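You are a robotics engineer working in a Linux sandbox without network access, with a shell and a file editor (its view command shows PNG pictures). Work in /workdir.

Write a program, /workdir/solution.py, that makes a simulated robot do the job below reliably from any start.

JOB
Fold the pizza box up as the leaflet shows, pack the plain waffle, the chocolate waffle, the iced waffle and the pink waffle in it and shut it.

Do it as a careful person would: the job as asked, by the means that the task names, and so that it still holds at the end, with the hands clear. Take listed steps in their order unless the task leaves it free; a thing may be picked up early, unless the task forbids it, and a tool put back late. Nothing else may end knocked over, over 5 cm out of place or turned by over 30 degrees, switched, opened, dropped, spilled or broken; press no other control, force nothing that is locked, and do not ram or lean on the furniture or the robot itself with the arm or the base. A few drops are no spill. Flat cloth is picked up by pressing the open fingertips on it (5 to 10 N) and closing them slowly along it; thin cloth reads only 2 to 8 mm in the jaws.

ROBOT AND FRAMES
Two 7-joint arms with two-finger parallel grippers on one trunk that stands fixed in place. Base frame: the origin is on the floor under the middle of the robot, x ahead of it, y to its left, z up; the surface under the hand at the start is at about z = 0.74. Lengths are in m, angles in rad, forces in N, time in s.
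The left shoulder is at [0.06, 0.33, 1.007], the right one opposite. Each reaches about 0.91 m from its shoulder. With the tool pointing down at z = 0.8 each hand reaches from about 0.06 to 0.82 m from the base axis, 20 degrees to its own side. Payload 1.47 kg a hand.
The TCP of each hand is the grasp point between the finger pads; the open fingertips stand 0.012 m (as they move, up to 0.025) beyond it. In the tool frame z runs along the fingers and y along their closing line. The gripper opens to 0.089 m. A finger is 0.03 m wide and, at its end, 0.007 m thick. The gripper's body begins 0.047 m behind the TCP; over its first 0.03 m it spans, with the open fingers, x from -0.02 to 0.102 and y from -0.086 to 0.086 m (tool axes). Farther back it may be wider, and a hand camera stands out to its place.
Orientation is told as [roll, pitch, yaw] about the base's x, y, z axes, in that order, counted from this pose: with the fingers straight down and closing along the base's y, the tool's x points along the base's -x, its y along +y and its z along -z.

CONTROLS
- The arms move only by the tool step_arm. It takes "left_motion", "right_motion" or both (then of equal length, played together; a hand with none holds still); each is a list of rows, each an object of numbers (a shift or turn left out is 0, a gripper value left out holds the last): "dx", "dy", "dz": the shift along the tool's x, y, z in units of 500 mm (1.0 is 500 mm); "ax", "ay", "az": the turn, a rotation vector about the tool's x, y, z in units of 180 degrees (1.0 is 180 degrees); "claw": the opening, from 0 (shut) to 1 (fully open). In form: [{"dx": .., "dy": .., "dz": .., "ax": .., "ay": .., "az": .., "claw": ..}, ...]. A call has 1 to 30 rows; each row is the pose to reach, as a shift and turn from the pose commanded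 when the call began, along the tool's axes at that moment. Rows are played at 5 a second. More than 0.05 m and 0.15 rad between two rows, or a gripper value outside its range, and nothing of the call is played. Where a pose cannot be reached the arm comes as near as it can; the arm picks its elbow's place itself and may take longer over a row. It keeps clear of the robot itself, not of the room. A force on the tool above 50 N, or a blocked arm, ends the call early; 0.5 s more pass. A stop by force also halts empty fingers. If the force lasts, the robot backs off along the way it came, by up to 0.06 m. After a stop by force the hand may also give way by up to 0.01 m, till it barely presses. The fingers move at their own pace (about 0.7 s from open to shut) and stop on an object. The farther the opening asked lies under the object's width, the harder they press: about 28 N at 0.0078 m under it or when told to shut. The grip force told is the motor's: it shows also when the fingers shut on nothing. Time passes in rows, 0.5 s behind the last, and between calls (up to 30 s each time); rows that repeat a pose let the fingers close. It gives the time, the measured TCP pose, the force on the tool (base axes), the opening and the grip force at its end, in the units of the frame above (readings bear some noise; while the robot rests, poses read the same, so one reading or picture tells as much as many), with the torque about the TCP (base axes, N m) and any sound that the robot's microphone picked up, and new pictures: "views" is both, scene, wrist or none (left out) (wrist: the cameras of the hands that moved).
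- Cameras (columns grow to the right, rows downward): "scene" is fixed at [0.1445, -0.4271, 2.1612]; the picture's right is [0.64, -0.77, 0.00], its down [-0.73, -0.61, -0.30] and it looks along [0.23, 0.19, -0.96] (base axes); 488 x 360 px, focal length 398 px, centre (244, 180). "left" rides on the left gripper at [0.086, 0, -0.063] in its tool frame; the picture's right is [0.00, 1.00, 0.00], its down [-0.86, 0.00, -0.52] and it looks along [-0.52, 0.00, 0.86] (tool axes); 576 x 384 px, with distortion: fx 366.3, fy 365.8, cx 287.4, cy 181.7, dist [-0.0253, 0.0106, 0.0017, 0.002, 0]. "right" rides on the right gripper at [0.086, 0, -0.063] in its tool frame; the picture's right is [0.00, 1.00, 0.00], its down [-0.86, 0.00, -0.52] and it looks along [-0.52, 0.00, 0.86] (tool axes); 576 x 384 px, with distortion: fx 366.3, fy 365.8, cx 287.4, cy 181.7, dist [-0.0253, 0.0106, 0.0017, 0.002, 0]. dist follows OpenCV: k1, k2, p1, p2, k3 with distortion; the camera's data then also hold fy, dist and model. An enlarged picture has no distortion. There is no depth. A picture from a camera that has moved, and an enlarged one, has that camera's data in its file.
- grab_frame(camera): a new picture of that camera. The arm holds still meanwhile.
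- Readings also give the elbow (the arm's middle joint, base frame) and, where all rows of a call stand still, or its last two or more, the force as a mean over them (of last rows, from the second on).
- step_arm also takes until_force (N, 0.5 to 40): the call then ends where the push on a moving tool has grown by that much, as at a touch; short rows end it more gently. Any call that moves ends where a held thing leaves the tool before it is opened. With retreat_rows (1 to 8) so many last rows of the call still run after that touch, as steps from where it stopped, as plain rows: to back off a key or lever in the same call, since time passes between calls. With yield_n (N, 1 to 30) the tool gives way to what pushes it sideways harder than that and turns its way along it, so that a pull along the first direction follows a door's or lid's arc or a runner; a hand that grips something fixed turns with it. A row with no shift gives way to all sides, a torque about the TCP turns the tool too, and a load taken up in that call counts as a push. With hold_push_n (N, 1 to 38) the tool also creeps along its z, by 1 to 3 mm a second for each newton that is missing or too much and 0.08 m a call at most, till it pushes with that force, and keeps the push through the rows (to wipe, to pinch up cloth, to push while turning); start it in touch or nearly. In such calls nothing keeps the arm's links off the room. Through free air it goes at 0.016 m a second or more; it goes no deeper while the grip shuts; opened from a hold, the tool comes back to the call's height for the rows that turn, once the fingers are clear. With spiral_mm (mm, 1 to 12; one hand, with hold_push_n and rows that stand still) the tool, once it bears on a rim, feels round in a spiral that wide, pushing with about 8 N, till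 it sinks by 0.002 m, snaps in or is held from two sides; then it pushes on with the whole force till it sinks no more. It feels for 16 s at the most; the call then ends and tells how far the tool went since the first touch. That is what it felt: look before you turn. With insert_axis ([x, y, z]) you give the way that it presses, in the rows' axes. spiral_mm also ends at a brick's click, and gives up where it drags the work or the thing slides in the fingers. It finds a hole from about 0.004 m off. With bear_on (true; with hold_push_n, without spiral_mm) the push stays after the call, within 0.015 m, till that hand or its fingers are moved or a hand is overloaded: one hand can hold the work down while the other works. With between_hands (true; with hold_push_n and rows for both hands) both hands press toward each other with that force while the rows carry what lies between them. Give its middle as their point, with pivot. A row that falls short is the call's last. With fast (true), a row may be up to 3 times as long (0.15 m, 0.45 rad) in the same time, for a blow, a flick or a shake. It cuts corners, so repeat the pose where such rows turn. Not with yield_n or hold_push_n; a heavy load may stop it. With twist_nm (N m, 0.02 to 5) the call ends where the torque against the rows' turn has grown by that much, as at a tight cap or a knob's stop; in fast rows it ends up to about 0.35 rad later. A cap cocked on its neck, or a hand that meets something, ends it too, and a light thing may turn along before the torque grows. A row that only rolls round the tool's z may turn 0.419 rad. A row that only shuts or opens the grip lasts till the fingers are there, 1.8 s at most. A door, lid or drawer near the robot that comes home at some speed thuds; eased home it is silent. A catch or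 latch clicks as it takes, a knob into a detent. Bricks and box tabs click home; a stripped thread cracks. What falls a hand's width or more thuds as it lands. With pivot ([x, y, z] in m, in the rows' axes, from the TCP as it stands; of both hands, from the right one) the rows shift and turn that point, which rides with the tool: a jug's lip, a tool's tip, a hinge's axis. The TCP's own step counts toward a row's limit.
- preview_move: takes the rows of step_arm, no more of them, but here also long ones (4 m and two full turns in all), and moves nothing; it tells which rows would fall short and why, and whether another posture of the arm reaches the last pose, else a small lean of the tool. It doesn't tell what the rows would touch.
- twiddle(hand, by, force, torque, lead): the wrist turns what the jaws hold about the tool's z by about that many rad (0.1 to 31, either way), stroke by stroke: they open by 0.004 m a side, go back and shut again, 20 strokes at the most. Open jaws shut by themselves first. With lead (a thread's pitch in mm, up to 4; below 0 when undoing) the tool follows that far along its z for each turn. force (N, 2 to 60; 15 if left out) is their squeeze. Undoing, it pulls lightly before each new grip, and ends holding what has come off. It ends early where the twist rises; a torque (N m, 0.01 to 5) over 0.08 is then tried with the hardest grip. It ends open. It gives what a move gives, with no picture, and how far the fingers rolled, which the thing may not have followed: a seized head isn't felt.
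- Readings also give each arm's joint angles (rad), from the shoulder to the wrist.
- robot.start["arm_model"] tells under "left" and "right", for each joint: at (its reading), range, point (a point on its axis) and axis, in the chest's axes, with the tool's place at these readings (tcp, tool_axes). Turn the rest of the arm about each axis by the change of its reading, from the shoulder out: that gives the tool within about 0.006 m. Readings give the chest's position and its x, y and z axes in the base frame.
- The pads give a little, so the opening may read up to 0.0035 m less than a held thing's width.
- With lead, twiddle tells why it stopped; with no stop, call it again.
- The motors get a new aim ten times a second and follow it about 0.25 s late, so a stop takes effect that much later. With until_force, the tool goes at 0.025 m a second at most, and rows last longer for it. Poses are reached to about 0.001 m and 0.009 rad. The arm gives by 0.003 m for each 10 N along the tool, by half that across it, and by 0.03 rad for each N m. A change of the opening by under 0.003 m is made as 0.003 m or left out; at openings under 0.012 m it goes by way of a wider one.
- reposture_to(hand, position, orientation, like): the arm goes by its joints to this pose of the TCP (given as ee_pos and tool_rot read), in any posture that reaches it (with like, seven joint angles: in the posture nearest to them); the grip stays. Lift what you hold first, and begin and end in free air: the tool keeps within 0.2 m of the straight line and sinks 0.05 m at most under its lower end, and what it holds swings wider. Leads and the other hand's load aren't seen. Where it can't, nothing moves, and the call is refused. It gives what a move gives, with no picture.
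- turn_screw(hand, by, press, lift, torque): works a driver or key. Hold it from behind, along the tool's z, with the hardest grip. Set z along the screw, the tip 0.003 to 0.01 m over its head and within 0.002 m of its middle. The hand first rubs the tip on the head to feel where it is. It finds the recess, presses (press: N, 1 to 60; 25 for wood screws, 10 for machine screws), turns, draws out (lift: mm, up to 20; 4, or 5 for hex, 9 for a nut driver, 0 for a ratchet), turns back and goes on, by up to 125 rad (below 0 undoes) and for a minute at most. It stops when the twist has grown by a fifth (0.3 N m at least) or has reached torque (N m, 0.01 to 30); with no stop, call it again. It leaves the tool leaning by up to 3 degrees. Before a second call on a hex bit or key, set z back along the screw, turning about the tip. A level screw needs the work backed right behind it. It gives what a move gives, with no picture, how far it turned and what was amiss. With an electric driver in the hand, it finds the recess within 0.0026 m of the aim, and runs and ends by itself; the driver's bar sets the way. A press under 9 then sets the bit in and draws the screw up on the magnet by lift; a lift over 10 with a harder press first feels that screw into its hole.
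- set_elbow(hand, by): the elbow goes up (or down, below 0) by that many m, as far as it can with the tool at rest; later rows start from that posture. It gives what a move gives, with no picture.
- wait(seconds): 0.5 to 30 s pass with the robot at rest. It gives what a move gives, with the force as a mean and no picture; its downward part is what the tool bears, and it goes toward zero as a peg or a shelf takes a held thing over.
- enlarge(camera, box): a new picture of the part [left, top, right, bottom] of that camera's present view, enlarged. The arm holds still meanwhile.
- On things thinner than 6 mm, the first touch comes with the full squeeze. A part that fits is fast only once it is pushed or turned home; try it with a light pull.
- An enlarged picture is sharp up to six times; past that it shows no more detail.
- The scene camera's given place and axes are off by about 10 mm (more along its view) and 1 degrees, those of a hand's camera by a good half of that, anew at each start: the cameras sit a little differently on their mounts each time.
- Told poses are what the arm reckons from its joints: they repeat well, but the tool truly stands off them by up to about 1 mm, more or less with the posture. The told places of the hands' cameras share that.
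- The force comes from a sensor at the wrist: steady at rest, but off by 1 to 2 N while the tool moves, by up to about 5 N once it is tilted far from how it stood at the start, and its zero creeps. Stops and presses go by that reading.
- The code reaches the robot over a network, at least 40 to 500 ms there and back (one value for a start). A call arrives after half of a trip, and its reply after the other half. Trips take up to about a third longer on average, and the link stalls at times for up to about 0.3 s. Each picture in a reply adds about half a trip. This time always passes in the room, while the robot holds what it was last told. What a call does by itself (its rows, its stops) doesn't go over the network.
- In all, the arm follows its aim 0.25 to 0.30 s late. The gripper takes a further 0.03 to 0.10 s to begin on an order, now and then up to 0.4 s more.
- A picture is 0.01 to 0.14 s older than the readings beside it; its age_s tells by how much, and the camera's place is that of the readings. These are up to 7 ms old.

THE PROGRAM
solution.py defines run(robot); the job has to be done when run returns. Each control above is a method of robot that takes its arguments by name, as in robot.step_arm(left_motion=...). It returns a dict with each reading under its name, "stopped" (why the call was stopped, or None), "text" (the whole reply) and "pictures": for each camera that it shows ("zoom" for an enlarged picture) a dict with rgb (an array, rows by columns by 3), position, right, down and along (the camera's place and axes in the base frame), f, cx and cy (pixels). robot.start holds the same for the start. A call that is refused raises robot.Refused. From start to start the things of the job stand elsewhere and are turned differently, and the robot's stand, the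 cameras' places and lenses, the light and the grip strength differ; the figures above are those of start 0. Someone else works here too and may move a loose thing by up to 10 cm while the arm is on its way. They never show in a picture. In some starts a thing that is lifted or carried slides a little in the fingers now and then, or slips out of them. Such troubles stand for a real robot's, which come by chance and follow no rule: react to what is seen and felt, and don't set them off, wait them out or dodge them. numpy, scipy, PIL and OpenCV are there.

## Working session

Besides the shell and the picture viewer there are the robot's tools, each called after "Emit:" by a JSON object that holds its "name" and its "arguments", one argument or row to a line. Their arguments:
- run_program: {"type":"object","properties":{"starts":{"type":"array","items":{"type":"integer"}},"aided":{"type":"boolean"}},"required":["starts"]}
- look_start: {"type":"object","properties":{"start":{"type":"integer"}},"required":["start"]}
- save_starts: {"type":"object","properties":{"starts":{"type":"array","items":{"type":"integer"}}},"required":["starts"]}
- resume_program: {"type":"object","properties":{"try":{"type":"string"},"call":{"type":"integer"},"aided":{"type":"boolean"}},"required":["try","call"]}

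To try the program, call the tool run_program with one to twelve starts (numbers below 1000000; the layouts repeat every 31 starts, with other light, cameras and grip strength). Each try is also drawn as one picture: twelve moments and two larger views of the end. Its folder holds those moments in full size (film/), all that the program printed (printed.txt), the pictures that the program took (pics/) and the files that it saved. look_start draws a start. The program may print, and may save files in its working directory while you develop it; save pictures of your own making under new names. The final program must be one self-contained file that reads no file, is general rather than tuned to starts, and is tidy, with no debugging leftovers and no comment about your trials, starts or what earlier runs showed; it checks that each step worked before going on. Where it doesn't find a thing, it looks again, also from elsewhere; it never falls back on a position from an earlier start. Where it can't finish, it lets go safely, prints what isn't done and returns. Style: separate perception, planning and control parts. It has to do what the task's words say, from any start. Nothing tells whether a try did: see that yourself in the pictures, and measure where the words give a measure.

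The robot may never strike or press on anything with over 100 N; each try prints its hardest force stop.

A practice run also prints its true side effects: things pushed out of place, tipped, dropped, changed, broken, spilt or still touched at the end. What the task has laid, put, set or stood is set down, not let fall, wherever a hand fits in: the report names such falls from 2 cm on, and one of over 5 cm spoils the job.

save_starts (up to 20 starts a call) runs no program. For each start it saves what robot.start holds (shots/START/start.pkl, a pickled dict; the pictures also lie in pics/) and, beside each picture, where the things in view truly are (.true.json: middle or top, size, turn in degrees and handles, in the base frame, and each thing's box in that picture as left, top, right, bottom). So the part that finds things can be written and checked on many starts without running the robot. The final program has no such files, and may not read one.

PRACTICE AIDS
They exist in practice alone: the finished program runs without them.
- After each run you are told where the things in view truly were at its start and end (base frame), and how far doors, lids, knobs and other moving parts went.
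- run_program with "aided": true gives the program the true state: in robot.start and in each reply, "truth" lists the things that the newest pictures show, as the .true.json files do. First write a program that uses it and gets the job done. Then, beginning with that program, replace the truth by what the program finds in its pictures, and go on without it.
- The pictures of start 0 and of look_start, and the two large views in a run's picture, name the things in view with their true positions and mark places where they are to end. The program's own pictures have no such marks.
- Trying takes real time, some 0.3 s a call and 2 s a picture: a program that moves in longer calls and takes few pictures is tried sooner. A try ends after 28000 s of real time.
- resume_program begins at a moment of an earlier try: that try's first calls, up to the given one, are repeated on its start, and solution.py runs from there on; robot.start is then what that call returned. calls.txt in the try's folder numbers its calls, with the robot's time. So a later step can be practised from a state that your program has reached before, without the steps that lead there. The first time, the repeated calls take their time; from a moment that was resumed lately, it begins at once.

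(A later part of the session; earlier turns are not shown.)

```bash
cd /workdir; sed -n 301,570p src/d_planning.py
```

```text
        return Step("back wall", "right", grip, strokes, {"flap": 47, "back wall": 4})
    strokes += [stroke([on_flap(wall, 0) for wall in (75, 60, 45, 35)], 25), stroke([on_flap(35, 0, 44), on_flap(35, 0, 49), on_flap(35, 0, 49, 60)])]
    return Step("lid", "right", grip, strokes, {"back wall": 28})


def shut_step(lid_rest, sideways):
    """The right hand pushes the lid over, against the left as a stop; the left then tucks the flap in."""
    def tilted(lean, camera_side):
        return turn_by(-V * sideways) @ leaning(lean, V, camera_side)

    def pusher(point, lean, force=ZERO):
        return Way(point, leaning(lean, V, U), vec(0, -TIP_HALF_THICKNESS, TIP), force=force)

    def over(lid, radius):
        return pusher(lid_point(91, lid, radius, 1.5), -45, vec(0, *(1.5 * heading(180 - lid))))

    def stop(v, height=42):
        return Way(vec(0, v, height), leaning(42, V, U), vec(0, TIP_HALF_THICKNESS, TIP))

    def tucking(ajar, radius, press=0):
        return Way(lid_point(90, 90 - ajar, radius, -20), tilted(21 - ajar, U), vec(0, -30, fingertip(60)), 60, vec(0, *(press * heading(ajar))))

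    def pressing(ajar, press=0):
        return Way(lid_point(90, 90 - ajar, 160, 1.5), tilted(-8 - ajar, U), vec(0, 34, fingertip(60)), 60, UP * press)

    def backed(ways, step):
        return Stroke({"left": ways, "right": [behind.but(force=-0.8 * way.force * (1, 1, 0)) for way in ways]}, step)

    outside = lid_point(lid_rest, 0, LID_LENGTH, 0) - 30 * V
    behind = pusher(vec(0, -HALF_LENGTH - CARD / 2, 35), -50)
    return Step("shut", "right", None, [
        Stroke({"left": [stop(115, 110), stop(115), stop(109)]}, 20),
        Stroke({"right": [pusher(outside + UP * 70, -20), pusher(outside, -30), pusher(outside - UP * 35, -45)]}, 30),
        Stroke({"right": [pusher(lid_point(lid_rest - 6, 0, 182, 1.5), -45)] + [pusher(lid_point(wall, lid, 180, 1.5), -45) for wall, lid in (
            (lid_rest + 5, 3), (50, 4), (65, 6), (80, 8)) if wall > lid_rest]}, 12),
        Stroke({"right": [over(12, 170), over(25, 140), over(35, 110), over(45, 90), over(52, 75), over(58, 70)]}, 10),
        Stroke({"left": [stop(140), stop(150, 200)]}, 40),
        Stroke({"left": [tucking(45, 235).lifted(30), tucking(45, 235)]}, 40),
        Stroke({"left": [tucking(35, 232), tucking(25, 232)]}, 12),
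        Stroke({"right": [pusher(vec(0, v, z), -50) for v, z in ((-100, 100), (-135, 60), (-125, 35))] + [behind]}, 15),
        backed([tucking(15, 232)], 12),
        backed([tucking(14, 215, 1), tucking(14, 206, 4), tucking(14, 200, 6), tucking(11, 200, 6), tucking(8, 200, 5), tucking(8, 212)], 3),
        backed([pressing(8), pressing(4, 1), pressing(0, 2)], 5),
        backed([pressing(0).lifted(60)], 12),
        Stroke({"right": [behind.shifted(-30 * V), behind.shifted(vec(0, -70, 110))]}, 30)],
        {"lid": 92, "back wall": 89, "flap": 88})


def grasp(floor, lean, flip, endwise=False):
    """The jaws round a waffle, in its own frame; the hand leans away from its camera."""
    camera_side, width = (flip * U, WAFFLE_LENGTH) if endwise else (flip * V, WAFFLE_WIDTH)
    slant = np.sin(np.radians(lean))
    return Way(camera_side * 18 * slant + UP * (floor + 3 + TIP_HALF_WIDTH * slant), leaning(lean, -camera_side, camera_side),
               vec(0, 0, fingertip(width - 4)), width)


def slots(turn):
    """Four places for waffles in the box; the two that are far from the left shoulder come first."""
    return [Frame(0, -2, turn).place(Frame(u, v, 0)) for v in (-44, 44) for u in (36.5, -36.5)]


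def packing_step(turn, lean):
    ways = [slot.carry(grasp(CARD, min(lean, 10) if i > 1 else lean, -1)).shifted(-UP * TABLE_Z) for i, slot in enumerate(slots(turn))]
    return Step("packing", "left", None, [Stroke({"left": ways}, 30)], {})


# Each stage lists the forms in which it can be done, the best first.
FOLDING = [*([side_step(which, lean) for lean in (36, 30)] for which in SIGN),
           *([ear_step(which, "front", lean) for lean in (0, 12)] for which in SIGN),
           [front_step()],
           *([ear_step(which, "back", 0)] for which in SIGN),
           [flap_step(lean) for lean in (26, 35, 45, 52)],
           [lid_step(True)],
           *([wing_step(which, lean) for lean in (36, 45, 52)] for which in SIGN),
           [lid_step(False)]]
PACKING = [packing_step(turn, lean) for lean in (0, 10, 20) for turn in (0, 90)]
SHUTTING = [shut_step(28, sideways) for sideways in (0, 10)]
TUCKING_FROM = 5
LID_STATES = [{"back wall": wall, "lid": lid, "flap": flap} for wall, lid, flap in (
    (89, 91, 88), (28, 0, 47), (88, 84, 75), (88, 84, 30), (86, 74, 47), (84, 60, 47), (80, 42, 47), (70, 20, 47), (50, 5, 47), (15, 0, 47))]


# The right hand's holds for sliding the box: its fingertips pressed on the flat blank, or its jaws on the near side wall.
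PRESSED_HOLDS = [Way(vec(0, -10, CARD), leaning(lean, -U, U), vec(-np.sign(lean) * TIP_HALF_WIDTH, 0, fingertip(FULL_GAP)), FULL_GAP, UP * 20)
                 for lean in (0, 18, -18)]
PINCHED_HOLDS = [Way(vec(-HALF_WIDTH - 1, -25, 28), leaning(lean, -V, side * V), TIP_MIDDLE) for lean in (0, 20) for side in (1, -1)]


class Stands:
    """Many frames at once, in which the box could stand."""

    def __init__(self, frames):
        self.frames = frames
        self.origins = np.array([frame.origin for frame in frames])[:, None]
        self.axes = np.array([frame.axes.T for frame in frames])

    def outer(self, points):
        return np.asarray(points) @ self.axes + self.origins

    def spare_reach(self, hand, ways):
        return spare_reach(hand, self.outer([way.tcp for way in ways]), np.array([way.axes[:, 2] for way in ways]) @ self.axes).min(axis=1)


def rim_points(folds):
    return np.concatenate([np.linspace(start, end, 8) for polygon in faces(folds)[::2] for start, end in zip(polygon, np.roll(polygon, 1, axis=0))])


def lowest_points(points):
    """The lowest point in each small column, leaving out those over the middle of the box."""
    points = points[(np.abs(points[:, 0]) > 90) | (points[:, 1] > 95) | (points[:, 1] < -340)]
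    points = points[np.argsort(points[:, 2])]
    return points[np.unique(np.round(points[:, :2] / 15), axis=0, return_index=True)[1]]


class Arranger:
    """Chooses the form of each step and where the box should stand for it, with as few drags as will do."""
    DRAG_COST = 2.0

    def __init__(self, room, stages):
        self.room, self.stages = room, stages
        self.folds = list(itertools.accumulate((forms[0].result for forms in stages), lambda a, b: {**a, **b}, initial={}))
        near = TABLE_GRID.points()[room.within_table > 0][:, 0].min()
        self.stands = Stands([Frame(*values) for values in itertools.product(
            np.arange(near + 85, near + 330, 16), np.arange(-420, 180, 20), np.arange(-35, 36, 7))])
        self.prospects = self._prospects(self.stands, 0)

    def margins(self, step, folds, stands):
        """By how much the step keeps within reach, clear of the room and on the table, at each stand."""
        ways = {hand: [way for stroke in step.strokes for way in stroke.ways.get(hand, ())] for hand in HANDS}
        ways[OTHER[step.worker]] += [step.grip] if step.grip else []
        every = ways["left"] + ways["right"]
        swept = lowest_points(np.concatenate([rim_points(folds)] + [hand_points(way, 200) for way in every]))
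        borne = [ZERO, -95 * V, step.grip.point if step.grip else ZERO]
        edges = [ZERO] + [way.point for way in every if way.point[2] < 1 and way.force[:2].any()]
        return np.min([stands.spare_reach(hand, ways[hand]) - 10 for hand in HANDS if ways[hand]] + [
            self.room.clearance(stands.outer(swept)).min(axis=1),
            (TABLE_GRID.lookup(self.room.within_table, stands.outer(borne)) - (75, 35, 25)).min(axis=1),
            np.abs(TABLE_GRID.lookup(self.room.within_table, stands.outer(edges)) - 6).min(axis=1) * 4 - 42], axis=0)

    def _costs(self, stage, stands):
        margins = np.array([self.margins(step, self.folds[stage], stands) for step in self.stages[stage]])
        costs = np.clip(15 - margins, 0, None) / 10 + 2 * np.clip(2 - margins, 0, None) + 0.3 * np.arange(len(margins))[:, None]
        step = self.stages[stage][0]
        if step.grip:
            reach = np.linalg.norm((stands.outer([step.grip.point])[:, 0] - SHOULDER[OTHER[step.worker]])[:, :2], axis=1)
            costs += np.clip(reach - step.grip_reach, 0, None) / 10
        return costs

    def _prospects(self, stands, first, known=None):
        """For each stage, the least cost of it and all later ones if the box stands so when it begins."""
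        prospects = {len(self.stages): np.zeros(len(stands.frames))}
        for stage in reversed(range(first, len(self.stages))):
            elsewhere = (known or prospects)[stage + 1].min() + self.DRAG_COST
            prospects[stage] = self._costs(stage, stands).min(axis=0) + np.minimum(prospects[stage + 1], elsewhere)
        return prospects

    def form(self, stage, frame):
        return self.stages[stage][int(np.argmin(self._costs(stage, Stands([frame]))))]

    def drag(self, stage, frame, folds, leave):
        """A hold and the frames through which to slide the box to a better stand, or None if it stands well enough.

        With `leave`, the box is to go some way off in any case. Pressed fingertips can't turn the flat blank, so that is only shifted.
        """
        staying = self._prospects(Stands([frame]), stage, self.prospects)[stage][0] + 12 * leave
        apart = np.array([frame.apart(goal) for goal in self.stands.frames])
        flat = not any(folds.values())
        costs = self.prospects[stage] + apart @ (0.003, 0.01) + (2 * self.DRAG_COST + 1000 * (apart[:, 1] > 3.6) if flat else self.DRAG_COST)
        costs += 1000 * leave * (apart[:, 0] < 35)
        outline = lowest_points(rim_points(folds))
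        for i in np.argsort(costs)[:400]:
            if costs[i] >= staying:
                break
            goal = replace(self.stands.frames[i], turn=frame.turn) if flat else self.stands.frames[i]
            path = Stands([frame.toward(goal, share) for share in np.linspace(0, 1, 9)])
            clearances = self.room.clearance(path.outer(outline)).min(axis=1)
            holds = [hold for hold in (PRESSED_HOLDS if flat else PINCHED_HOLDS) if path.spare_reach("right", [hold]).min() > 12
                     and all(abs(lean_and_roll("right", stand.carry(hold))[1]) < 125 for stand in (frame, goal))]
            if holds and clearances.min() >= min(clearances[0], clearances[-1], 0) - 3:
                return holds[0], path.frames
        return None


@dataclass(frozen=True)
class Carry:
    """How to take a waffle (see grasp), and where to set it down."""
    lean: float
    flip: int
    endwise: bool
    goal: Waffle


class Packer:
    """Chooses how the left hand takes each waffle and where it puts it."""
    APPROACH, RELEASE = 14.0, 6.0

    def __init__(self, room, box, waffles):
        self.room, self.box, self.waffles = room, box, waffles

    def headroom(self, points, name):
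        """How far the points keep from the box's walls, its lid and the other waffles."""
        blocks = [(self.box.place(Frame(u, v, 0)), half) for u, v, half in (
            (101.5, 0, (2, 107, 50)), (-101.5, 0, (2, 107, 50)), (0, 103, (102, 5, 51)), (0, -104, (102, 2, 50)), (0, -250, (102, 110, 150)))]
        blocks += [(waffle.frame, (WAFFLE_WIDTH / 2, WAFFLE_LENGTH / 2, waffle.floor + WAFFLE_HEIGHT))
                   for other, waffle in self.waffles.items() if other != name]
        return min((np.abs(frame.inner(points)) - half).max(axis=1).min() for frame, half in blocks)

    def strain(self, name, waffle, lean, flip, endwise, spread):
        """The cost of that grasp at that place, with the jaws `spread` wider; infinite where it can't be done."""
        way = waffle.frame.carry(grasp(waffle.floor, lean, flip, endwise))
        reach = min(spare_reach("left", way.tcp + UP * height, way.axes[:, 2]) for height in (0, 80))
        roll = abs(lean_and_roll("left", way)[1])
        if reach < 4 or roll > 125:
            return np.inf
        points = hand_points(way.but(gap=min(way.gap + spread, FULL_GAP)), 13)
        points = points[points[:, 2] < TABLE_Z + 260]
        room = min(self.headroom(points, name), (TABLE_GRID.lookup(self.room.from_stand, points) + 0.45 * (points[:, 2] - TABLE_Z)).min() - 10)
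        return lean / 30 + max(0, roll - 90) / 30 + max(0, 15 - reach) / 10 + max(0, 2 - room) ** 2 if room > -2.5 else np.inf

    def takes(self, name, leans, endwise):
        """The ways in which that waffle can be taken: (cost, lean, flip)."""
        options = [(self.strain(name, self.waffles[name], lean, flip, endwise, self.APPROACH), lean, flip) for lean in leans for flip in (1, -1)]
        return sorted(option for option in options if option[0] < np.inf)

    def free_slots(self, names, turn):
        """As many slots as there are names, the farthest from all other waffles."""
        others = [waffle.frame for name, waffle in self.waffles.items() if name not in names]
        frames = [self.box.place(slot) for slot in slots(turn)]
        return sorted(frames, key=lambda frame: -min([frame.apart(other)[0] for other in others], default=0))[:len(names)]

    def plan(self, names, turn):
        """The cost of packing these waffles and the carry for the first, with the free slots shared out best among them."""
        goals, leans = [Waffle(frame, CARD) for frame in self.free_slots(names, turn)], (0, 10, 20, 30)
        puts = [{lean: self.strain(names[0], goal, lean, -1, False, self.RELEASE) for lean in leans} for goal in goals]
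        table = []
        for name in names:
            takes = self.takes(name, leans, False)
            table.append([min([(cost + put[lean], Carry(lean, flip, False, goal)) for cost, lean, flip in takes]
                              + [(min(20 + min(put.values()), 100), None)], key=lambda option: option[0]) for goal, put in zip(goals, puts)])
        order = min(itertools.permutations(range(len(goals))), key=lambda order: sum(row[i][0] for row, i in zip(table, order)))
        return min(sum(row[i][0] for row, i in zip(table, order)), 1000), table[0][order[0]][1]

    def relay(self, name):
        """A carry to a free spot on the table, from where the waffle can be taken in any way."""
        takes = sorted((cost + 2 * endwise, lean, flip, endwise) for endwise in (False, True)
                       for cost, lean, flip in self.takes(name, (0, 10, 20, 30, 38, 45), endwise))
        if not takes:
            raise Trouble(f"the hand can't get at the {name} waffle")
        _, lean, flip, endwise = takes[0]
        room, start = self.room, self.waffles[name].frame.origin
        spots = TABLE_GRID.points()[::6, ::6][np.minimum.reduce([room.within_table, room.from_board, room.from_stand])[::6, ::6] > 65]
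        for spot in sorted(spots, key=lambda spot: np.linalg.norm(spot - start)):
            outward = spot - SHOULDER["left"]
            if not 300 < np.linalg.norm(outward[:2]) < 660 or self.headroom(spot[None], name) < 90 or np.abs(self.box.inner(spot)).max() < 110:
                continue
            goal = Waffle(Frame(*spot[:2], angle_of(outward) + (180 if endwise else 90)), 0.0)
            if (self.strain(name, goal, lean, -1, endwise, self.APPROACH) < np.inf
                    and min(self.strain(name, goal, 0, flip, False, self.APPROACH) for flip in (1, -1)) < 1):
                return Carry(lean, flip, endwise, goal)
        raise Trouble(f"there is no free spot for the {name} waffle")
```

```bash
cd /workdir; cat src/e_control.py src/x_debug.py
```

```text
# ========================================================================= control

class Chain:
    """One arm's kinematics (m, rad), for working out how far it gives under a load."""
    JOINT_GIVE = vec(1.0, 0.86, 1.09, 1.29, 1.7, 1.2, 1.2) * 1e-3
    GREATEST_GIVE = 32.5

    def __init__(self, start, hand):
        model = start["arm_model"][hand]
        chest, origin = np.array(start["chest axes"]).T, np.array(start["chest position"])
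        self.zero = np.array(model["at"])
        self.lowest, self.highest = np.array(model["range"]).T
        self.points = np.array(model["point"]) @ chest.T + origin
        self.joint_axes = np.array([unit(axis) for axis in model["axis"]]) @ chest.T
        self.tcp = chest @ model["tcp"] + origin
        self.axes = Rotation.from_matrix(chest @ np.array(model["tool_axes"]).T).as_matrix()

    def forward(self, joints):
        """The tool's place and axes, and the Jacobian."""
        turns = Rotation.from_rotvec(self.joint_axes * (joints - self.zero)[:, None]).as_matrix()
        turn, shift = np.eye(3), ZERO
        points, axes = np.empty((7, 3)), np.empty((7, 3))
        for i in range(7):
            points[i], axes[i] = turn @ self.points[i] + shift, turn @ self.joint_axes[i]
            turn = turn @ turns[i]
            shift = points[i] - turn @ self.points[i]
        tcp = turn @ self.tcp + shift
        return tcp, turn @ self.axes, np.vstack([np.cross(axes, tcp - points).T, axes.T])

    def inverse(self, way, joints, rounds):
        """Joint angles near `joints` that reach the way, and the error that is left."""
        weights = vec(1, 1, 1, 0.3, 0.3, 0.3)
        for _ in range(rounds):
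            tcp, axes, jacobian = self.forward(joints)
            error = weights * np.r_[way.tcp / 1000 - tcp, np.radians(turn_of(way.axes @ axes.T))]
            jacobian = jacobian * weights[:, None]
            change = jacobian.T @ np.linalg.solve(jacobian @ jacobian.T + 1e-4 * np.eye(6), error)
            size = np.abs(change).max()
            joints = np.clip(joints + change * min(1, 0.3 / (size + 1e-9)), self.lowest + 0.02, self.highest - 0.02)
            if size < 1e-4:
                break
        return joints, np.linalg.norm(error)

    def easy_posture(self, way):
        """A posture for the way with the elbow up and the wrist far from its stops."""
        seeds = [vec(first, 0.2, third, 1.4, 0, 1.2, last) for last in (-2, 0, 2) for first, third in ((0.5, 0), (0, 0.6))]
        found = [self.inverse(way, seed, 60) for seed in seeds]
        return min(found, key=lambda f: 1000 * f[1] + 0.3 * (abs(f[0][2]) + abs(f[0][4])) + 3 * max(0, abs(f[0][6]) - 2.5))[0]

    def aim(self, way, joints):
        """What to command so that the tool, bearing the way's force, ends up on the way.

        An aim that lies too far off would count as a blocked arm, so a stretched arm presses a little less.
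        """
        if not way.force.any():
            return way.tcp, way.axes
        jacobian = self.forward(self.inverse(way, joints, 6)[0])[2]
        torque = np.cross(way.axes @ way.tip / 1000, way.force)
        give = jacobian @ (self.JOINT_GIVE * (jacobian.T @ np.r_[way.force, torque]))
        along = way.axes[:, 2]
        shift = 1000 * give[:3] + 0.2 * way.force + 0.1 * along * (along @ way.force)
        share = min(1.0, self.GREATEST_GIVE / np.linalg.norm(shift))
        return way.tcp - share * shift, turn_by(-share * np.degrees(give[3:] + 0.029 * torque)) @ way.axes


class Arms:
    """Drives both hands along ways given in the robot's frame."""
    ROWS_A_CALL = 30
    TURN_A_ROW = 7.8
    HIGH = 220.0
    WOUND_UP = (1.7, 1.1, 1.7)

    def __init__(self, robot):
        self.robot = robot
        self.reading = robot.start
        self.clicks = 0
        self.chain = {hand: Chain(robot.start, hand) for hand in HANDS}
        self.way = {hand: self.measured(hand) for hand in HANDS}
        self.sent = {hand: (way.tcp, way.axes) for hand, way in self.way.items()}

    def measured(self, hand):
        axes = Rotation.from_euler("xyz", self.reading[hand + "_tool_rot"]).as_matrix() @ FINGERS_DOWN
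        gap = float(np.clip(self.reading[hand + "_opening"] * 1000, 0, FULL_GAP))
        return Way(np.array(self.reading[hand + "_ee_pos"]) * 1000, axes, gap=gap)

    def force(self, hand):
        return np.array(self.reading.get(hand + "_mean force", self.reading[hand + "_ft_force"]))

    def squeeze(self, hand):
        return self.reading[hand + "_grasp_force"]

    def joints(self, hand):
        return np.array(self.reading[hand + "_joint angles"])

    def picture(self, camera):
        return self._listen(self.robot.grab_frame(camera=camera))["pictures"][camera]

    def jump(self, hand, way):
        """Goes by the joints, through free air, into an easy posture."""
        orientation = Rotation.from_matrix(way.axes @ FINGERS_DOWN).as_euler("xyz")
        self.reading = self._listen(self.robot.reposture_to(hand=hand, position=(way.tcp / 1000).tolist(), orientation=orientation.tolist(),
                                                            like=self.chain[hand].easy_posture(way).tolist()))
        if self.reading["stopped"]:
            self._resume_from_here(hand)
            raise Trouble(f"the {hand} arm was stopped on its way")
        self.way[hand] = way.but(gap=self.way[hand].gap)
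        self.sent[hand] = way.tcp, way.axes

    def move(self, ways, step=45.0, push=6.0, rest=0, until_force=None):
        """Leads each hand through its list of ways, in rows of at most `step` mm and `push` N.

        With `until_force` it ends at a touch, and tells whether there was one.
        """
        rows = {hand: [] for hand in ways}
        for i in range(max(map(len, ways.values()))):
            legs = {hand: (self.way[hand], route[min(i, len(route) - 1)]) for hand, route in ways.items()}
            count = max(self._row_count(here, goal, step, push) for here, goal in legs.values())
            for hand, (here, goal) in legs.items():
                for k in range(count):
                    way = here.toward(goal, (k + 1) / count)
                    rows[hand].append((*self.chain[hand].aim(way, self.joints(hand)), way.gap))
                self.way[hand] = goal
        rows = {hand: poses + poses[-1:] * rest for hand, poses in rows.items()}
        while any(rows.values()):
            rows = self._play(rows, until_force)
            if rows is None:
                return True
        return False

    def travel(self, goals, height):
        """Takes hands through free air, at least `height` over the table; an arm that ends high up unwinds its joints."""
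        try:
            self.move({hand: route(hand, self.way[hand], goal, height) for hand, goal in goals.items()})
        except Trouble:
            if self.reading["stopped"]:
                raise
            self.move({hand: route(hand, self.way[hand], goal, 0) for hand, goal in goals.items()})
        for hand in goals:
            here, (tcp, axes) = self.measured(hand), self.sent[hand]
            if np.linalg.norm(here.tcp - tcp) > 2 or np.linalg.norm(turn_of(here.axes.T @ axes)) > 1:
                self._resume_from_here(hand)
            if here.tcp[2] > TABLE_Z + self.HIGH and np.any(np.abs(self.joints(hand)[[0, 2, 4]]) > self.WOUND_UP):
                with suppress(self.robot.Refused):
                    self.jump(hand, goals[hand])

    def press(self, hand, grip):
        """Comes down from hovering, feeling for anything in the way, and presses.

        The result is the grip, corrected for where the card was met and for how far the arm really gives.
        """
        if self.move({hand: [grip.lifted(7)]}, 10, until_force=4):
            raise Trouble("something is in the way of the hand")
        idle, wanted = self.force(hand), grip.force[2]
        self.move({hand: [grip.lifted(2), grip.but(force=0.55 * grip.force)]}, 4, rest=2)
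        if not wanted:
            return grip
        grip = grip.shifted(UP * np.clip(self.measured(hand).tcp[2] - grip.tcp[2], -3, 3))
        for share in (0.55, 1.0):
            felt = (self.force(hand) - idle)[2]
            if felt < 0.2 * wanted:
                raise Trouble("there is nothing under the hand")
            grip = grip.but(force=UP * np.clip(grip.force[2] * share * wanted / felt, 0.45 * wanted, 1.15 * wanted))
            self.move({hand: [grip]}, 4, rest=2)
        return grip

    def _listen(self, reply):
        self.clicks += sum(line.count("click") for line in reply["text"].splitlines() if line.startswith("heard"))
        return reply

    def _row_count(self, here, goal, step, push):
        return int(np.ceil(max(np.linalg.norm(goal.tcp - here.tcp) / step, np.linalg.norm(goal.point - here.about(goal.tip).point) / step,
                               np.linalg.norm(turn_of(here.axes.T @ goal.axes)) / self.TURN_A_ROW,
                               np.linalg.norm(goal.force - here.force) / push, 0.5) - 1e-6))

    def _play(self, rows, until_force):
        """Plays one call's worth of rows; gives those that are left, or None after a wanted touch."""
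        now = {hand: poses[:self.ROWS_A_CALL] for hand, poses in rows.items()}
        arguments = {hand + "_motion": [self._row(hand, *pose) for pose in poses] for hand, poses in now.items()}
        if until_force:
            arguments["until_force"] = until_force
        try:
            self.reading = self._listen(self.robot.step_arm(**arguments))
        except self.robot.Refused as refusal:
            for hand in rows:
                self.way[hand] = Way(*self.sent[hand], gap=self.way[hand].gap)
            raise Trouble(f"a move was refused: {refusal}") from refusal
        text, stopped = self.reading["text"], self.reading["stopped"]
        shortfalls = np.array(re.findall(r"short by ([\d.]+) m and ([\d.]+) rad", text), float).reshape(-1, 2)
        if not stopped and np.all(shortfalls < (0.004, 0.03)):
            self.sent.update({hand: poses[-1][:2] for hand, poses in now.items()})
            return {hand: poses[self.ROWS_A_CALL:] for hand, poses in rows.items()}
        if stopped and "left the tool" in text:
            return self._rest_of(rows)
        for hand in rows:
            self._resume_from_here(hand)
        if stopped and until_force:
            return None
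        raise Trouble(f"a move fell short: {stopped or 'out of reach'}")

    def _row(self, hand, tcp, axes, gap):
        start, start_axes = self.sent[hand]
        values = np.r_[start_axes.T @ (tcp - start) / 500, turn_of(start_axes.T @ axes) / 180, np.clip(gap / FULL_GAP, 0, 1)]
        return dict(zip(("dx", "dy", "dz", "ax", "ay", "az", "claw"), values.tolist()))

    def _rest_of(self, rows):
        """The rows that a call had not yet played when something slid off a finger."""
        reached = 0
        for hand, poses in rows.items():
            here = self.measured(hand)
            self.sent[hand] = here.tcp, here.axes
            misses = [np.linalg.norm(tcp - here.tcp) + 3 * np.linalg.norm(turn_of(axes.T @ here.axes))
                      for tcp, axes, _ in poses[:self.ROWS_A_CALL]]
            reached = max(reached, int(np.argmin(misses)))
        return {hand: poses[reached:] for hand, poses in rows.items()}

    def _resume_from_here(self, hand):
        here = self.measured(hand)
        self.way[hand] = here.but(gap=self.way[hand].gap)
        self.sent[hand] = here.tcp, here.axes




import pickle as _pickle, traceback as _tb, glob as _glob, os as _os, time as _time
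_log = open('log.txt', 'w'); _print = print
def log(*a):
    _print(*a, file=_log); _log.flush()
def print(*a):
    _print(*a); log('!!', *a)
np.set_printoptions(precision=1, suppress=True, linewidth=200)
SHORT = {'left side': 'fS', 'right side': 'nS', 'left front ear': 'fF', 'right front ear': 'nF', 'left back ear': 'fB', 'right back ear': 'nB', 'front wall': 'FW', 'wall top': 'WT', 'inner wall': 'IW', 'back wall': 'BW', 'lid': 'LID', 'left lid wing': 'fW', 'right lid wing': 'nW', 'lid flap': 'FL'}
_jl = open('joints.txt', 'w')
def print_joints(n, name, r):
    if 'left_joint angles' in r and name != 'grab_frame':
        _print(n, name, round(r['time_s']), *[f"| {np.round(np.array(r[h + '_ee_pos']) * 1000).astype(int).tolist()} {np.round(r[h + '_joint angles'], 1).tolist()} gap {r[h + '_opening'] * 1000:.1f} sq {r[h + '_grasp_force']} F {np.round(r[h + '_ft_force']).astype(int).tolist()}" for h in HANDS], file=_jl); _jl.flush()
    if name == 'reposture_to' and n > 2: log(f'   #{n} jump')
class Spy:
    def __init__(s, robot, n=0): s.robot, s.start, s.Refused, s.n, s.t, s.truth, s.last = robot, robot.start, robot.Refused, n, 0, {}, {}; s.fresh = set()
    def __getattr__(s, name):
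        def call(**kw):
            s.n += 1
            r = getattr(s.robot, name)(**kw); s.t = r.get('time_s', s.t); s.last = r
            s.truth.update({t['name']: t for t in r.get('truth') or []}); s.fresh = {t['name'] for t in r.get('truth') or []}
            print_joints(s.n, name, r)
            for line in r['text'].splitlines():
                if re.search('reach|leant|heard|left the tool|stopp|blocked|slid|slip', line) and not ('until_force' in kw and 'reach' not in line and 'leant' not in line): log(f'   #{s.n} note:', line[:200])
            return r
        return call
    def angles(s):
        return ' '.join(f'{v}={s.truth["pizza box " + k]["now"]:.0f}' for k, v in SHORT.items() if 'pizza box ' + k in s.fresh and abs(s.truth['pizza box ' + k]['now']) > 1.5
                        and not (v in ('fS', 'nS', 'fF', 'nF', 'fB', 'nB', 'FW', 'WT', 'IW') and abs(s.truth['pizza box ' + k]['now'] - 89.5) < 4.6))
    def frame(s, name='pizza box'):
        if name not in s.truth: return None
        b = s.truth[name]; return Frame(b['centre'][0] * 1000, b['centre'][1] * 1000, wrap(b['yaw'] - 180 * (name == 'pizza box')))
def _v(f): return vec(f.x, f.y, f.turn)
def _err(f, t, period=360): return '' if t is None else np.r_[t.inner(f.origin)[:2], wrap(f.turn - t.turn, period)]
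_fit = fit_box
def fit_box(views, *a, **k):
    s = _fit(views, *a, **k)
    log(f'  #{SPY.n} fit', '+'.join(v.camera for v in views[:2]), _v(s.frame), f'agr {s.agreement:.2f} err', _err(s.frame, SPY.frame()), *([np.array([s.folds[k] for k in ('back wall', 'lid', 'flap')])] if 'lid' in s.folds else [])); return s
_fw = find_waffle
def find_waffle(view, name, near, reach, box, floor=None):
    w = _fw(view, name, near, reach, box, floor); t = SPY.truth.get(name + ' waffle', {})
    log(f'  #{SPY.n} spot', name, *([_v(w.frame), w.floor, 'in box', box.inner(w.frame.origin)[:2], 'err', _err(w.frame, SPY.frame(name + ' waffle'), 180)] if w else []), t.get('centre'), t.get('tilt')); return w
_press = Arms.press
def _p(s, hand, grip):
    g = _press(s, hand, grip)
    if grip.force.any(): log(f'  #{SPY.n} press', hand, round(grip.force[2]), '->', round(g.force[2], 1), 'dz', round(g.point[2] - grip.point[2], 1), s.force(hand))
    return g
Arms.press = _p
_Job = Job
class Job(_Job):
    def save(s, tag):
        log(f'== {tag} call {SPY.n} t={SPY.t:.0f}', SPY.angles())
        if s.room: _pickle.dump(dict(tag=tag, n=SPY.n, mounts={k: c.mount for k, c in s.cameras.items()}, woods={k: c.wood_colour for k, c in s.cameras.items()}, folds=s.folds, box=_v(s.box), room={k: v for k, v in s.room.__dict__.items() if k != 'board'}, board=_v(s.room.board),
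                          waffles={n: (_v(w.frame), w.floor) for n, w in s.waffles.items()}, way={h: w.__dict__ for h, w in s.arms.way.items()}, sent=s.arms.sent, pos=s.arms.reading['left_ee_pos'] + s.arms.reading['right_ee_pos']), open(f'state_{tag}.pkl', 'wb'))
    def fold(s, stage): s.save(stage); _Job.fold(s, stage)
    def pack(s): s.save(12); _Job.pack(s)
    def shut(s): s.save(13); _Job.shut(s); s.save(14)
    def took(s, step, views):
        ok = _Job.took(s, step, views); log('  took', step.name, ok, '|', SPY.angles()); return ok
    def lid_opening(s):
        o = _Job.lid_opening(s); log('  opening', round(o, 1), round(s.folds['flap']), SPY.angles()); return o
    def slide(s, hold, frames):
        log('  slide', _v(frames[0]), _v(frames[-1]), 'pinch' if not hold.force.any() else 'press'); _Job.slide(s, hold, frames)
    def play(s, step, grip=None):
        move = s.arms.move; stage = [f for f in s.arranger.stages if f[0].name == step.name][0]
        log('  play', step.name, 'form', [x.strokes[-2] is step.strokes[-2] for x in stage].index(True), 'margin', s.arranger.margins(step, s.folds, Stands([s.box])))
        def spy(ways, *a, **k):
            r = move(ways, *a, **k)
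            if k.get('push'):
                if VERBOSE: SPY.grab_frame(camera='scene')
                h = step.worker if step.worker in ways else OTHER[step.worker]; B = s.box.axes.T
                if VERBOSE or step.name == 'shut' or ways[h][-1].force.any(): log(f'    #{SPY.n}', np.round(B @ ways[h][-1].force), np.round(B @ s.arms.force(h)), np.round(B @ s.arms.force(OTHER[h])), _err(SPY.frame(), s.box) if SPY.frame() else '', SPY.angles())
            return r
        s.arms.move = spy
        try: _Job.play(s, step, grip)
        finally: s.arms.move = move
    def take(s, name, carry):
        log('  take', name, carry.lean, carry.flip, carry.endwise, s.box.inner(carry.goal.frame.origin))
        g = _Job.take(s, name, carry); log('   gap', g.gap, s.arms.reading['left_opening'], s.arms.squeeze('left')); return g
VERBOSE = False; RESUME = TEST = None; UNTIL = 99
_run = run
def run(robot):
    global SPY
    SPY = Spy(robot)
    try:
        if not RESUME: return _run(SPY)
        st = _pickle.load(open(RESUME, 'rb')); SPY.n = st['n']
        SPY.start = {**_pickle.load(open('/workdir/shots/0/start.pkl', 'rb')), 'pictures': {}}
        job = Job(SPY); job.arms.reading = robot.start
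        job.cameras = {k: Calibration(m, *([st['woods'][k]] if 'woods' in st else [])) for k, m in st['mounts'].items()}; job.folds = st['folds']; job.box = Frame(*st['box'])
        job.room = Room.__new__(Room); job.room.__dict__.update(st['room']); job.room.board = Frame(*st['board'])
        job.arms.way = {h: Way(**w) for h, w in st['way'].items()}; job.arms.sent = st['sent']
        job.waffles = {n: Waffle(Frame(*f), z) for n, (f, z) in st.get('waffles', {}).items()}
        job.arranger = Arranger(job.room, [*FOLDING, PACKING, SHUTTING])
        if TEST: return TEST(job)
        for stage in range(st['tag'], min(UNTIL + 1, 12)): job.fold(stage)
        if st['tag'] <= 12 <= UNTIL: job.pack()
        if UNTIL >= 13: job.shut()
    except Exception:
        log(_tb.format_exc()[-900:])
    finally:
        log('end', SPY.t, SPY.angles())
```

```bash
cd /workdir; cat src/f_job.py
```

```text
# ============================================================================= job

class Job:
    """Folds, packs and shuts the box, looking before and after every step."""
    ATTEMPTS = 5
    BRACE = 0.65
    HOVER = 70.0
    CARRY = 70.0
    SHUT, AJAR = 5.0, 35.0

    def __init__(self, robot):
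        self.arms = Arms(robot)
        self.cameras = {camera: Calibration() for camera in (*HANDS, "scene")}
        self.start_views = [View(camera, picture, self.cameras[camera]) for camera, picture in robot.start["pictures"].items()]
        self.folds, self.waffles, self.packed = {}, {}, set()
        self.box = self.room = self.arranger = None
        self.holding = False

    # ---- looking

    def view(self, camera):
        return View(camera, self.arms.picture(camera), self.cameras[camera])

    def travel(self, **goals):
        self.arms.travel(goals, max(polygon[:, 2].max() for polygon in faces(self.folds)) + 60)

    def survey(self):
        """Finds the blank, calibrates the cameras on it and maps the table."""
        views = self.start_views
        for hand in ("right", "left"):
            self.arms.jump(hand, resting(hand))
        views.append(self.view("scene"))
        for left, right in (((420, 150), (420, -420)), ((720, 150), (720, -330)), ((600, 330), (560, -680))):
            self.travel(left=viewing(vec(480, 200, TABLE_Z + 520), vec(*left, TABLE_Z), U),
                        right=viewing(vec(480, -380, TABLE_Z + 520), vec(*right, TABLE_Z), U))
            views += [self.view(hand) for hand in HANDS]
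        views.append(self.view("scene"))
        self.travel(**{hand: resting(hand) for hand in HANDS})
        middle = search_box(views[3:], {}, range(-48, 49, 4))[0].outer(vec(0, -30, 0))
        for hand in HANDS:
            bearing = angle_of(middle - SHOULDER[hand])
            for roll, height in ((-70, 400), (0, 280), (70, 400)):
                with suppress(Trouble):
                    self.travel(**{hand: watching(hand, middle, vec(*heading(bearing + roll), 0), height)})
                views.append(self.view(hand))
            self.travel(**{hand: resting(hand)})
        views.append(self.view("scene"))
        sighting = fit_box(views, search_box(views[-7:], {}, range(-48, 49, 4))[0], {}, (), tuple(self.cameras), (16, 10, 5, 3, 2))
        if sighting.agreement < 0.4:
            raise Trouble("the blank wasn't found")
        self.box, self.room = sighting.frame, Room(views, sighting)
        self.arranger = Arranger(self.room, [*FOLDING, PACKING, SHUTTING])

    def locate(self, views):
        """Fits the box anew, and searches the table for it if it isn't where it was."""
        sighting = fit_box(views, self.box, self.folds, tuple(self.folds))
        if sighting.agreement < 0.35:
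            found = search_box(views + [self.view("scene")], self.folds, self.box.turn + np.arange(-48, 49, 4))[0]
            sighting = max(sighting, fit_box(views, found, self.folds, tuple(self.folds)), key=lambda seen: seen.agreement)
        if sighting.agreement < 0.2:
            raise Trouble("the box isn't to be seen")
        moved = self.box.apart(sighting.frame)[0]
        self.set_box(sighting.frame)
        return moved

    def set_box(self, frame):
        """Notes the box's new place; what lies in it has gone along."""
        self.waffles.update({name: Waffle(frame.place(waffle.frame.within(self.box)), CARD)
                             for name, waffle in self.waffles.items() if waffle.floor == CARD})
        self.box = frame

    def overlooking(self, hand, v):
        """The hand's camera over the box, on its own side of `v`."""
        return watching(hand, self.box.outer(vec(-10, v + SIDE[hand] * 60, 0)), self.box.axes @ U, aside=self.box.axes @ V * SIDE[hand] * 80)

    # ---- placing and folding the box

    def release(self, *hands):
        self.arms.move({hand: [self.arms.way[hand].lifted(1), self.arms.way[hand].lifted(7)] for hand in hands}, 5)
        self.arms.move({hand: [self.arms.way[hand].lifted(self.HOVER)] for hand in hands}, 30)

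    def slide(self, hold, frames):
        """Slides the box through the frames with the right hand."""
        ways, gap = [frame.carry(hold) for frame in frames], max(hold.gap, 36.0)
        friction = -0.3 * hold.force[2] * unit(ways[-1].point - ways[0].point + UP * 5) * (1, 1, 0)
        self.travel(left=resting("left"), right=ways[0].lifted(self.HOVER).but(gap=gap))
        self.arms.press("right", ways[0].but(gap=gap))
        self.arms.move({"right": ways[:1]}, rest=2)
        self.arms.move({"right": [way.but(force=way.force + friction) for way in ways[1:]] + ways[-1:]}, 12)
        self.set_box(frames[-1])
        self.arms.move({"right": [ways[-1].but(gap=gap)]}, rest=1)
        self.release("right")
        self.travel(right=self.overlooking("right", 0))
        self.locate([self.view("right")])

    def arrange(self, stage, leave=False):
        """Brings the box to where the coming steps have room; with `leave`, to another such place."""
        for attempt in range(self.ATTEMPTS):
            drag = self.arranger.drag(stage, self.box, self.folds, leave and not attempt)
            if not drag:
                return
            self.slide(*drag)

    def pin_down(self, step):
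        """Brings the worker's camera over the box and has the other hand press the box on the table."""
        worker, holder = step.worker, OTHER[step.worker]
        self.travel(**{worker: self.overlooking(worker, step.grip.point[1]), holder: self.box.carry(step.grip).lifted(self.HOVER)})
        if self.locate([self.view(worker)]) > 12:
            raise Trouble("the box has been moved")
        grip = self.arms.press(holder, self.box.carry(step.grip))
        self.locate([self.view(worker)])
        return grip

    def play(self, step, grip=None):
        """Plays a step's strokes; a hand that holds the box braces against the other's push."""
        started = set()
        for stroke in step.strokes:
            ways = {hand: [self.box.carry(way) for way in own] for hand, own in stroke.ways.items()}
            for hand in set(ways) - started:
                self.travel(**{hand: ways[hand][0]})
                started.add(hand)
            pushes = [way.force * (1, 1, 0) for own in ways.values() for way in own]
            if grip:
                ways[OTHER[step.worker]] = [grip.but(force=grip.force - self.BRACE * push) for push in pushes]
            self.arms.move(ways, stroke.step, push=3, rest=int(np.any(pushes)))
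            if stroke.feels_card and self.arms.measured(step.worker).gap < CARD / 3:
                raise Trouble("the flap isn't in the jaws")

    def took(self, step, views):
        """Tells whether the creases now stand as the step should leave them."""
        name, wanted = next(iter(step.result.items()))
        done = {**self.folds, **step.result}
        self.folds, before = done, self.folds
        self.locate(views)
        guesses = [{**done, name: angle} for angle in sorted(range(-45 if "ear" in name else 0, 136, 5), key=lambda angle: abs(angle - wanted))]
        angle = likeliest(views, [Sighting(self.box, folds) for folds in guesses]).folds[name]
        if self.arms.clicks < step.clicks or angle < 0.6 * wanted:
            self.folds = before
            return False
        return True

    def fold(self, stage):
        self.arms.clicks = 0
        for attempt in range(self.ATTEMPTS):
            try:
                self.arrange(stage, leave=attempt == 2)
                step = self.arranger.form(stage, self.box)
                grip = self.pin_down(step)
                self.folds = {**dict.fromkeys(step.result, 0), **self.folds}
                self.play(step, grip)
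                self.release(OTHER[step.worker])
                self.travel(**{step.worker: self.overlooking(step.worker, -200 if "back wall" in step.result else step.grip.point[1])})
                if self.took(step, [self.view(step.worker)]):
                    return
            except Trouble as trouble:
                self.recover(trouble)
        raise Trouble(f"the {FOLDING[stage][0].name} won't fold")

    def let_go(self):
        """Takes the load off both hands, sets down what they hold, opens them and lifts them clear."""
        with suppress(Trouble):
            if self.holding:
                way = self.arms.way["left"]
                self.arms.move({"left": [way.lifted(TABLE_Z + 3 - way.point[2])]}, 4, until_force=2.5)
        self.holding = False
        for hand in HANDS:
            way = self.arms.way[hand]
            opened = way.lifted(0 if way.gap else 12).but(gap=min(max(way.gap + 10, 30), FULL_GAP))
            with suppress(Trouble):
                if way.point[2] < TABLE_Z + 250:
                    self.arms.move({hand: [way.lifted(0), opened.but(gap=way.gap), opened, opened, opened, opened.lifted(self.HOVER)]}, 15)
        for hand in HANDS:
            try:
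                self.travel(**{hand: resting(hand)})
            except Trouble:
                with suppress(Trouble, self.arms.robot.Refused):
                    self.arms.jump(hand, resting(hand))

    def recover(self, trouble):
        print(f"trying again: {trouble}")
        self.let_go()
        self.travel(right=self.overlooking("right", -30))
        self.locate([self.view("right")])

    # ---- packing and shutting

    def find(self, names):
        """Looks for the waffles where the first was last seen, then over the board, the box and the table around."""
        board, box = self.room.board.origin, self.box.origin
        missing = list(names)
        last = [self.waffles[name].frame.origin for name in names[:1] if name in self.waffles]
        for point in last + [board, box, (board + box) / 2, board - U * 200, board + V * 150, board + U * 120, box + V * 200]:
            top = unit((point - SHOULDER["left"]) * (1, 1, 0))
            self.travel(left=watching("left", point - top * 30, top, 330, gap=FULL_GAP))
            view = self.view("left")
            seen = {name: find_waffle(view, name, point, 220, self.box) for name in missing}
            self.waffles.update({name: waffle for name, waffle in seen.items() if waffle})
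            missing = [name for name in missing if not seen[name]]
            if not missing:
                return
        raise Trouble(f"the {missing[0]} waffle isn't to be seen")

    def lies_as_thought(self, name, lean, flip, endwise):
        """Hovers over the waffle, notes exactly where it lies and tells whether it was thought to lie there."""
        waffle = self.waffles[name]
        self.travel(left=waffle.frame.carry(grasp(waffle.floor, lean, flip, endwise)).lifted(self.HOVER).but(gap=FULL_GAP))
        seen = find_waffle(self.view("left"), name, waffle.frame.origin, 30, self.box, waffle.floor)
        turn = seen and wrap(seen.frame.turn - waffle.frame.turn, 180)
        as_thought = seen and seen.frame.apart(waffle.frame)[0] < 11 and abs(turn) < 12
        if not seen or not as_thought and waffle.floor != CARD:
            raise Trouble(f"the {name} waffle isn't where it was")
        self.waffles[name] = replace(waffle, frame=replace(seen.frame, turn=waffle.frame.turn + turn))
        return as_thought

    def take(self, name, carry):
        """Grips the waffle softly and lifts it; gives the way in which it was gripped."""
        waffle = self.waffles[name]
        grip = waffle.frame.carry(grasp(waffle.floor, carry.lean, carry.flip, carry.endwise))
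        opened = grip.but(gap=min(grip.gap + Packer.APPROACH, FULL_GAP))
        self.arms.move({"left": [opened.lifted(24)]}, 20)
        if self.arms.move({"left": [opened]}, 2, until_force=3):
            rise = self.arms.way["left"].tcp[2] - grip.tcp[2]
            if rise > BOARD_HEIGHT:
                raise Trouble(f"a finger met something beside the {name} waffle")
            grip = grip.lifted(rise + 1.5)
        for squeeze in (5, 8.2):
            held = grip.but(gap=grip.gap - squeeze)
            self.arms.move({"left": [held]}, rest=2)
            if self.arms.squeeze("left") > 1.5:
                break
        self.holding = True
        self.arms.move({"left": [held.lifted(10), held.lifted(self.CARRY - waffle.floor)]}, 12)
        self.check_held(name)
        return held

    def check_held(self, name):
        if self.arms.squeeze("left") < 0.5:
            self.holding = False
            raise Trouble(f"the {name} waffle isn't in the fingers")

    def bring(self, name, carry, gap):
        """Carries the waffle over its goal, which follows the box; gives that goal and the way that sets it down there."""
        goal = carry.goal
        slot = goal.frame.within(self.box)
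        for _ in range(self.ATTEMPTS):
            way = goal.frame.carry(grasp(goal.floor, carry.lean, -1, carry.endwise)).but(gap=gap)
            self.arms.travel({"left": way.lifted(self.CARRY - goal.floor)}, 0)
            self.check_held(name)
            if self.locate([self.view("right")]) < 6 or goal.floor != CARD:
                return goal, way
            goal = Waffle(self.box.place(slot), CARD)
        raise Trouble("the box doesn't stand still")

    def set_down(self, name, way, width):
        """Lowers the waffle till it is borne and lets it go; tells whether it came down all the way."""
        touched = self.arms.move({"left": [way.lifted(-1)]}, 3, until_force=2.5)
        self.check_held(name)
        if touched and self.arms.way["left"].tcp[2] > way.tcp[2] + WAFFLE_HEIGHT - 2:
            self.arms.move({"left": [way.lifted(self.CARRY)]}, 10)
            return False
        opened = self.arms.way["left"].but(gap=min(width + Packer.RELEASE, FULL_GAP))
        self.arms.move({"left": [opened]}, rest=2)
        self.holding = False
        self.arms.move({"left": [opened.lifted(25), opened.lifted(self.HOVER)]}, 10)
        return True

    def carry_over(self, name, carry):
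        """Takes the waffle to the carry's goal, or back to where it was if something is in the way there."""
        width = WAFFLE_LENGTH if carry.endwise else WAFFLE_WIDTH
        held = self.take(name, carry)
        goal, way = self.bring(name, carry, held.gap)
        if not self.set_down(name, way, width):
            self.arms.travel({"left": held.lifted(self.CARRY)}, 0)
            self.set_down(name, held, width)
            raise Trouble(f"the {name} waffle met something on its way down")
        self.waffles[name] = goal

    def pack_next(self, waiting, turn):
        """Packs the first of the waiting waffles, or brings it to where it can be taken better."""
        name = waiting[0]
        self.arrange(len(FOLDING))
        self.travel(right=self.overlooking("right", -110))
        packer = Packer(self.room, self.box, self.waffles)
        carry = packer.plan(waiting, turn)[1] or packer.relay(name)
        if self.lies_as_thought(name, carry.lean, carry.flip, carry.endwise):
            self.carry_over(name, carry)
            if self.lies_as_thought(name, carry.lean, -1, carry.endwise) and carry.goal.floor == CARD:
                self.packed.add(name)

    def pack(self):
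        self.arrange(len(FOLDING))
        self.travel(right=self.overlooking("right", -110))
        self.locate([self.view("right")])
        self.find(WAFFLES)
        turn = min((0, 90), key=lambda turn: Packer(self.room, self.box, self.waffles).plan(WAFFLES, turn)[0])
        for _ in range(self.ATTEMPTS * len(WAFFLES)):
            waiting = [name for name in WAFFLES if name not in self.packed]
            if not waiting:
                return
            try:
                self.pack_next(waiting, turn)
            except Trouble as trouble:
                self.recover(trouble)
                self.find(waiting)
        raise Trouble("not all the waffles are packed")

    def lid_opening(self):
        """How far the lid stands open, as seen from both hands."""
        self.travel(left=self.overlooking("left", 0), right=self.overlooking("right", -110))
        views = [self.view(hand) for hand in HANDS]
        sightings = [fit_box(views, self.box, {**self.folds, **state}, tuple(state)) for state in LID_STATES]
        seen = likeliest(views, sightings)
        self.set_box(seen.frame)
        self.folds = seen.folds
        return 180 - seen.folds["back wall"] - seen.folds["lid"]

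    def shut(self):
        stage = len(FOLDING) + 1
        self.arrange(stage)
        for _ in range(self.ATTEMPTS):
            try:
                opening = self.lid_opening()
                if opening < self.SHUT and self.folds["flap"] > 60:
                    return
                step = self.arranger.form(stage, self.box)
                if opening < self.AJAR:
                    step = replace(step, strokes=step.strokes[TUCKING_FROM:])
                self.travel(left=self.box.carry(step.strokes[0].ways["left"][0]))
                if self.locate([self.view("right")]) > 12:
                    raise Trouble("the box has been moved")
                self.play(step)
            except Trouble as trouble:
                print(f"trying again: {trouble}")
                self.let_go()
        raise Trouble("the lid won't shut")


def run(robot):
    job = Job(robot)
    try:
        job.survey()
        for stage in range(len(FOLDING)):
            job.fold(stage)
        job.pack()
        job.shut()
    except Trouble as trouble:
        print(f"not done: {trouble}")
    job.let_go()
```

```bash
cd /workdir; cat tmp/plan2.py; cat tmp/lib.py; cat tmp/ed.py; ls runs | tail -16
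```

```text
exec(open('tmp/lib.py').read())
L=pickle.load(open('tmp/layouts.pkl','rb')); g=TABLE_GRID
def board_of(T):
    if 'waffle board' in T: b=T['waffle board']; return Frame(b['centre'][0]*1000,b['centre'][1]*1000,b['yaw'])
    c=np.mean([T[n+' waffle']['centre'] for n in WAFFLES],0); return Frame(c[0]*1000,c[1]*1000,T['plain waffle']['yaw']-3)
def room(i):
    l=L[i]; r=Room.__new__(Room); r.place_board(board_of(l['T']))
    lab,n=ndimage.label(l['things']&(r.from_board>24)); X=g.points()[...,0]
    k=max(range(1,n+1),key=lambda k:(lab==k).sum()*(X[lab==k].mean()>l['edge'][0]+350))
    r.from_stand=Room._distance(np.maximum.accumulate(lab==k,axis=0)); r.right_end=l['end'] if i not in (2,8,12,10,7,6,9) else min(l['end'],-700)
    P=g.points(); r.within_table=-Room._distance((P[...,0]>np.mean(l['edge'])-2)&(P[...,0]<np.mean(l['edge'])+700)&(P[...,1]>r.right_end)&(P[...,1]<300)); return r
for i in map(int,sys.argv[1:]):
    t0=time.time(); r=room(i); A=Arranger(r,[*FOLDING,PACKING,SHUTTING]); t=f'{time.time()-t0:.0f}s'; f=Frame(*L[i]['box'])
    for s in range(14):
        w=A.drag(s,f,A.folds[s],False)
        if w:
            f=w[1][-1]; t+=f' ->({f.x:.0f},{f.y:.0f},{f.turn:.0f})'
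        st=A.form(s,f); k=[x is st for x in A.stages[s]].index(True); m=A.margins(st,A.folds[s],Stands([f]))[0]; t+=f' {min(m,99):.0f}'+"'"*k
        if s==12: fp=f
    W={n:Waffle(Frame(w['centre'][0]*1000,w['centre'][1]*1000,w['yaw']),8) for n in WAFFLES for w in [L[i]['T'][n+' waffle']]}
    t0=time.time(); P=Packer(r,fp,W); pl=[P.plan(WAFFLES,k) for k in (0,90)]; t+=f' | {[round(float(p[0]),1) for p in pl]} {time.time()-t0:.0f}s'
    if min(p[0] for p in pl)>=20:
        for n in WAFFLES:
            try: c=P.relay(n); t+=f' {c.lean}{"L" if c.endwise else "W"}'
            except Trouble as e: t+=f' {e}'
    print(i,t,flush=True)
import pickle,glob,json,time,sys
for f in sorted(glob.glob('/workdir/src/[a-f]_*.py')): exec(compile(open(f).read(),f,'exec'))
np.set_printoptions(precision=2,suppress=True,linewidth=200)
def draw(view,s,scale=2,search=3):
    im=cv2.resize(view.rgb[:,:,::-1].astype('u1'),None,fx=scale,fy=scale,interpolation=cv2.INTER_CUBIC)
    for p in faces(s.folds): cv2.polylines(im,[np.round(((view.project(s.frame.outer(p))+.5)*scale-.5)*16).astype('i4')],True,(255,120,0),1,cv2.LINE_AA,4)
    r=Rim(view,s.frame,s.folds,search)
    for t in r.targets: cv2.circle(im,tuple(np.round((t+.5)*scale-.5).astype(int)),1,(0,255,0),-1)
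    return im
def load_view(path,mounts):
    p=json.load(open(path+'.json')); p['rgb']=cv2.imread(path+'.png')[:,:,::-1]; return View(path.split('_')[-1],p,Calibration(mounts[path.split('_')[-1]]))
def edit(path,*pairs):
    s=open(path).read()
    for a,b in pairs:
        assert s.count(a)==1,(path,s.count(a),a[:60]); s=s.replace(a,b)
    open(path,'w').write(s)
def between(path,a,b,new):
    s=open(path).read(); i=s.index(a); j=s.index(b,i) if b else len(s); open(path,'w').write(s[:i]+new+s[j:])
C,D,E,F,X=('/workdir/src/'+n+'.py' for n in ('c_perception','d_planning','e_control','f_job','x_debug'))
075_start427
075_start461
075_start495
076_start1024
076_start1026
076_start1029
076_start1030
076_start1036
076_start1038
076_start1040
076_start1044
076_start1045
076_start1049
076_start1050
076_start1053
077_start1045
```

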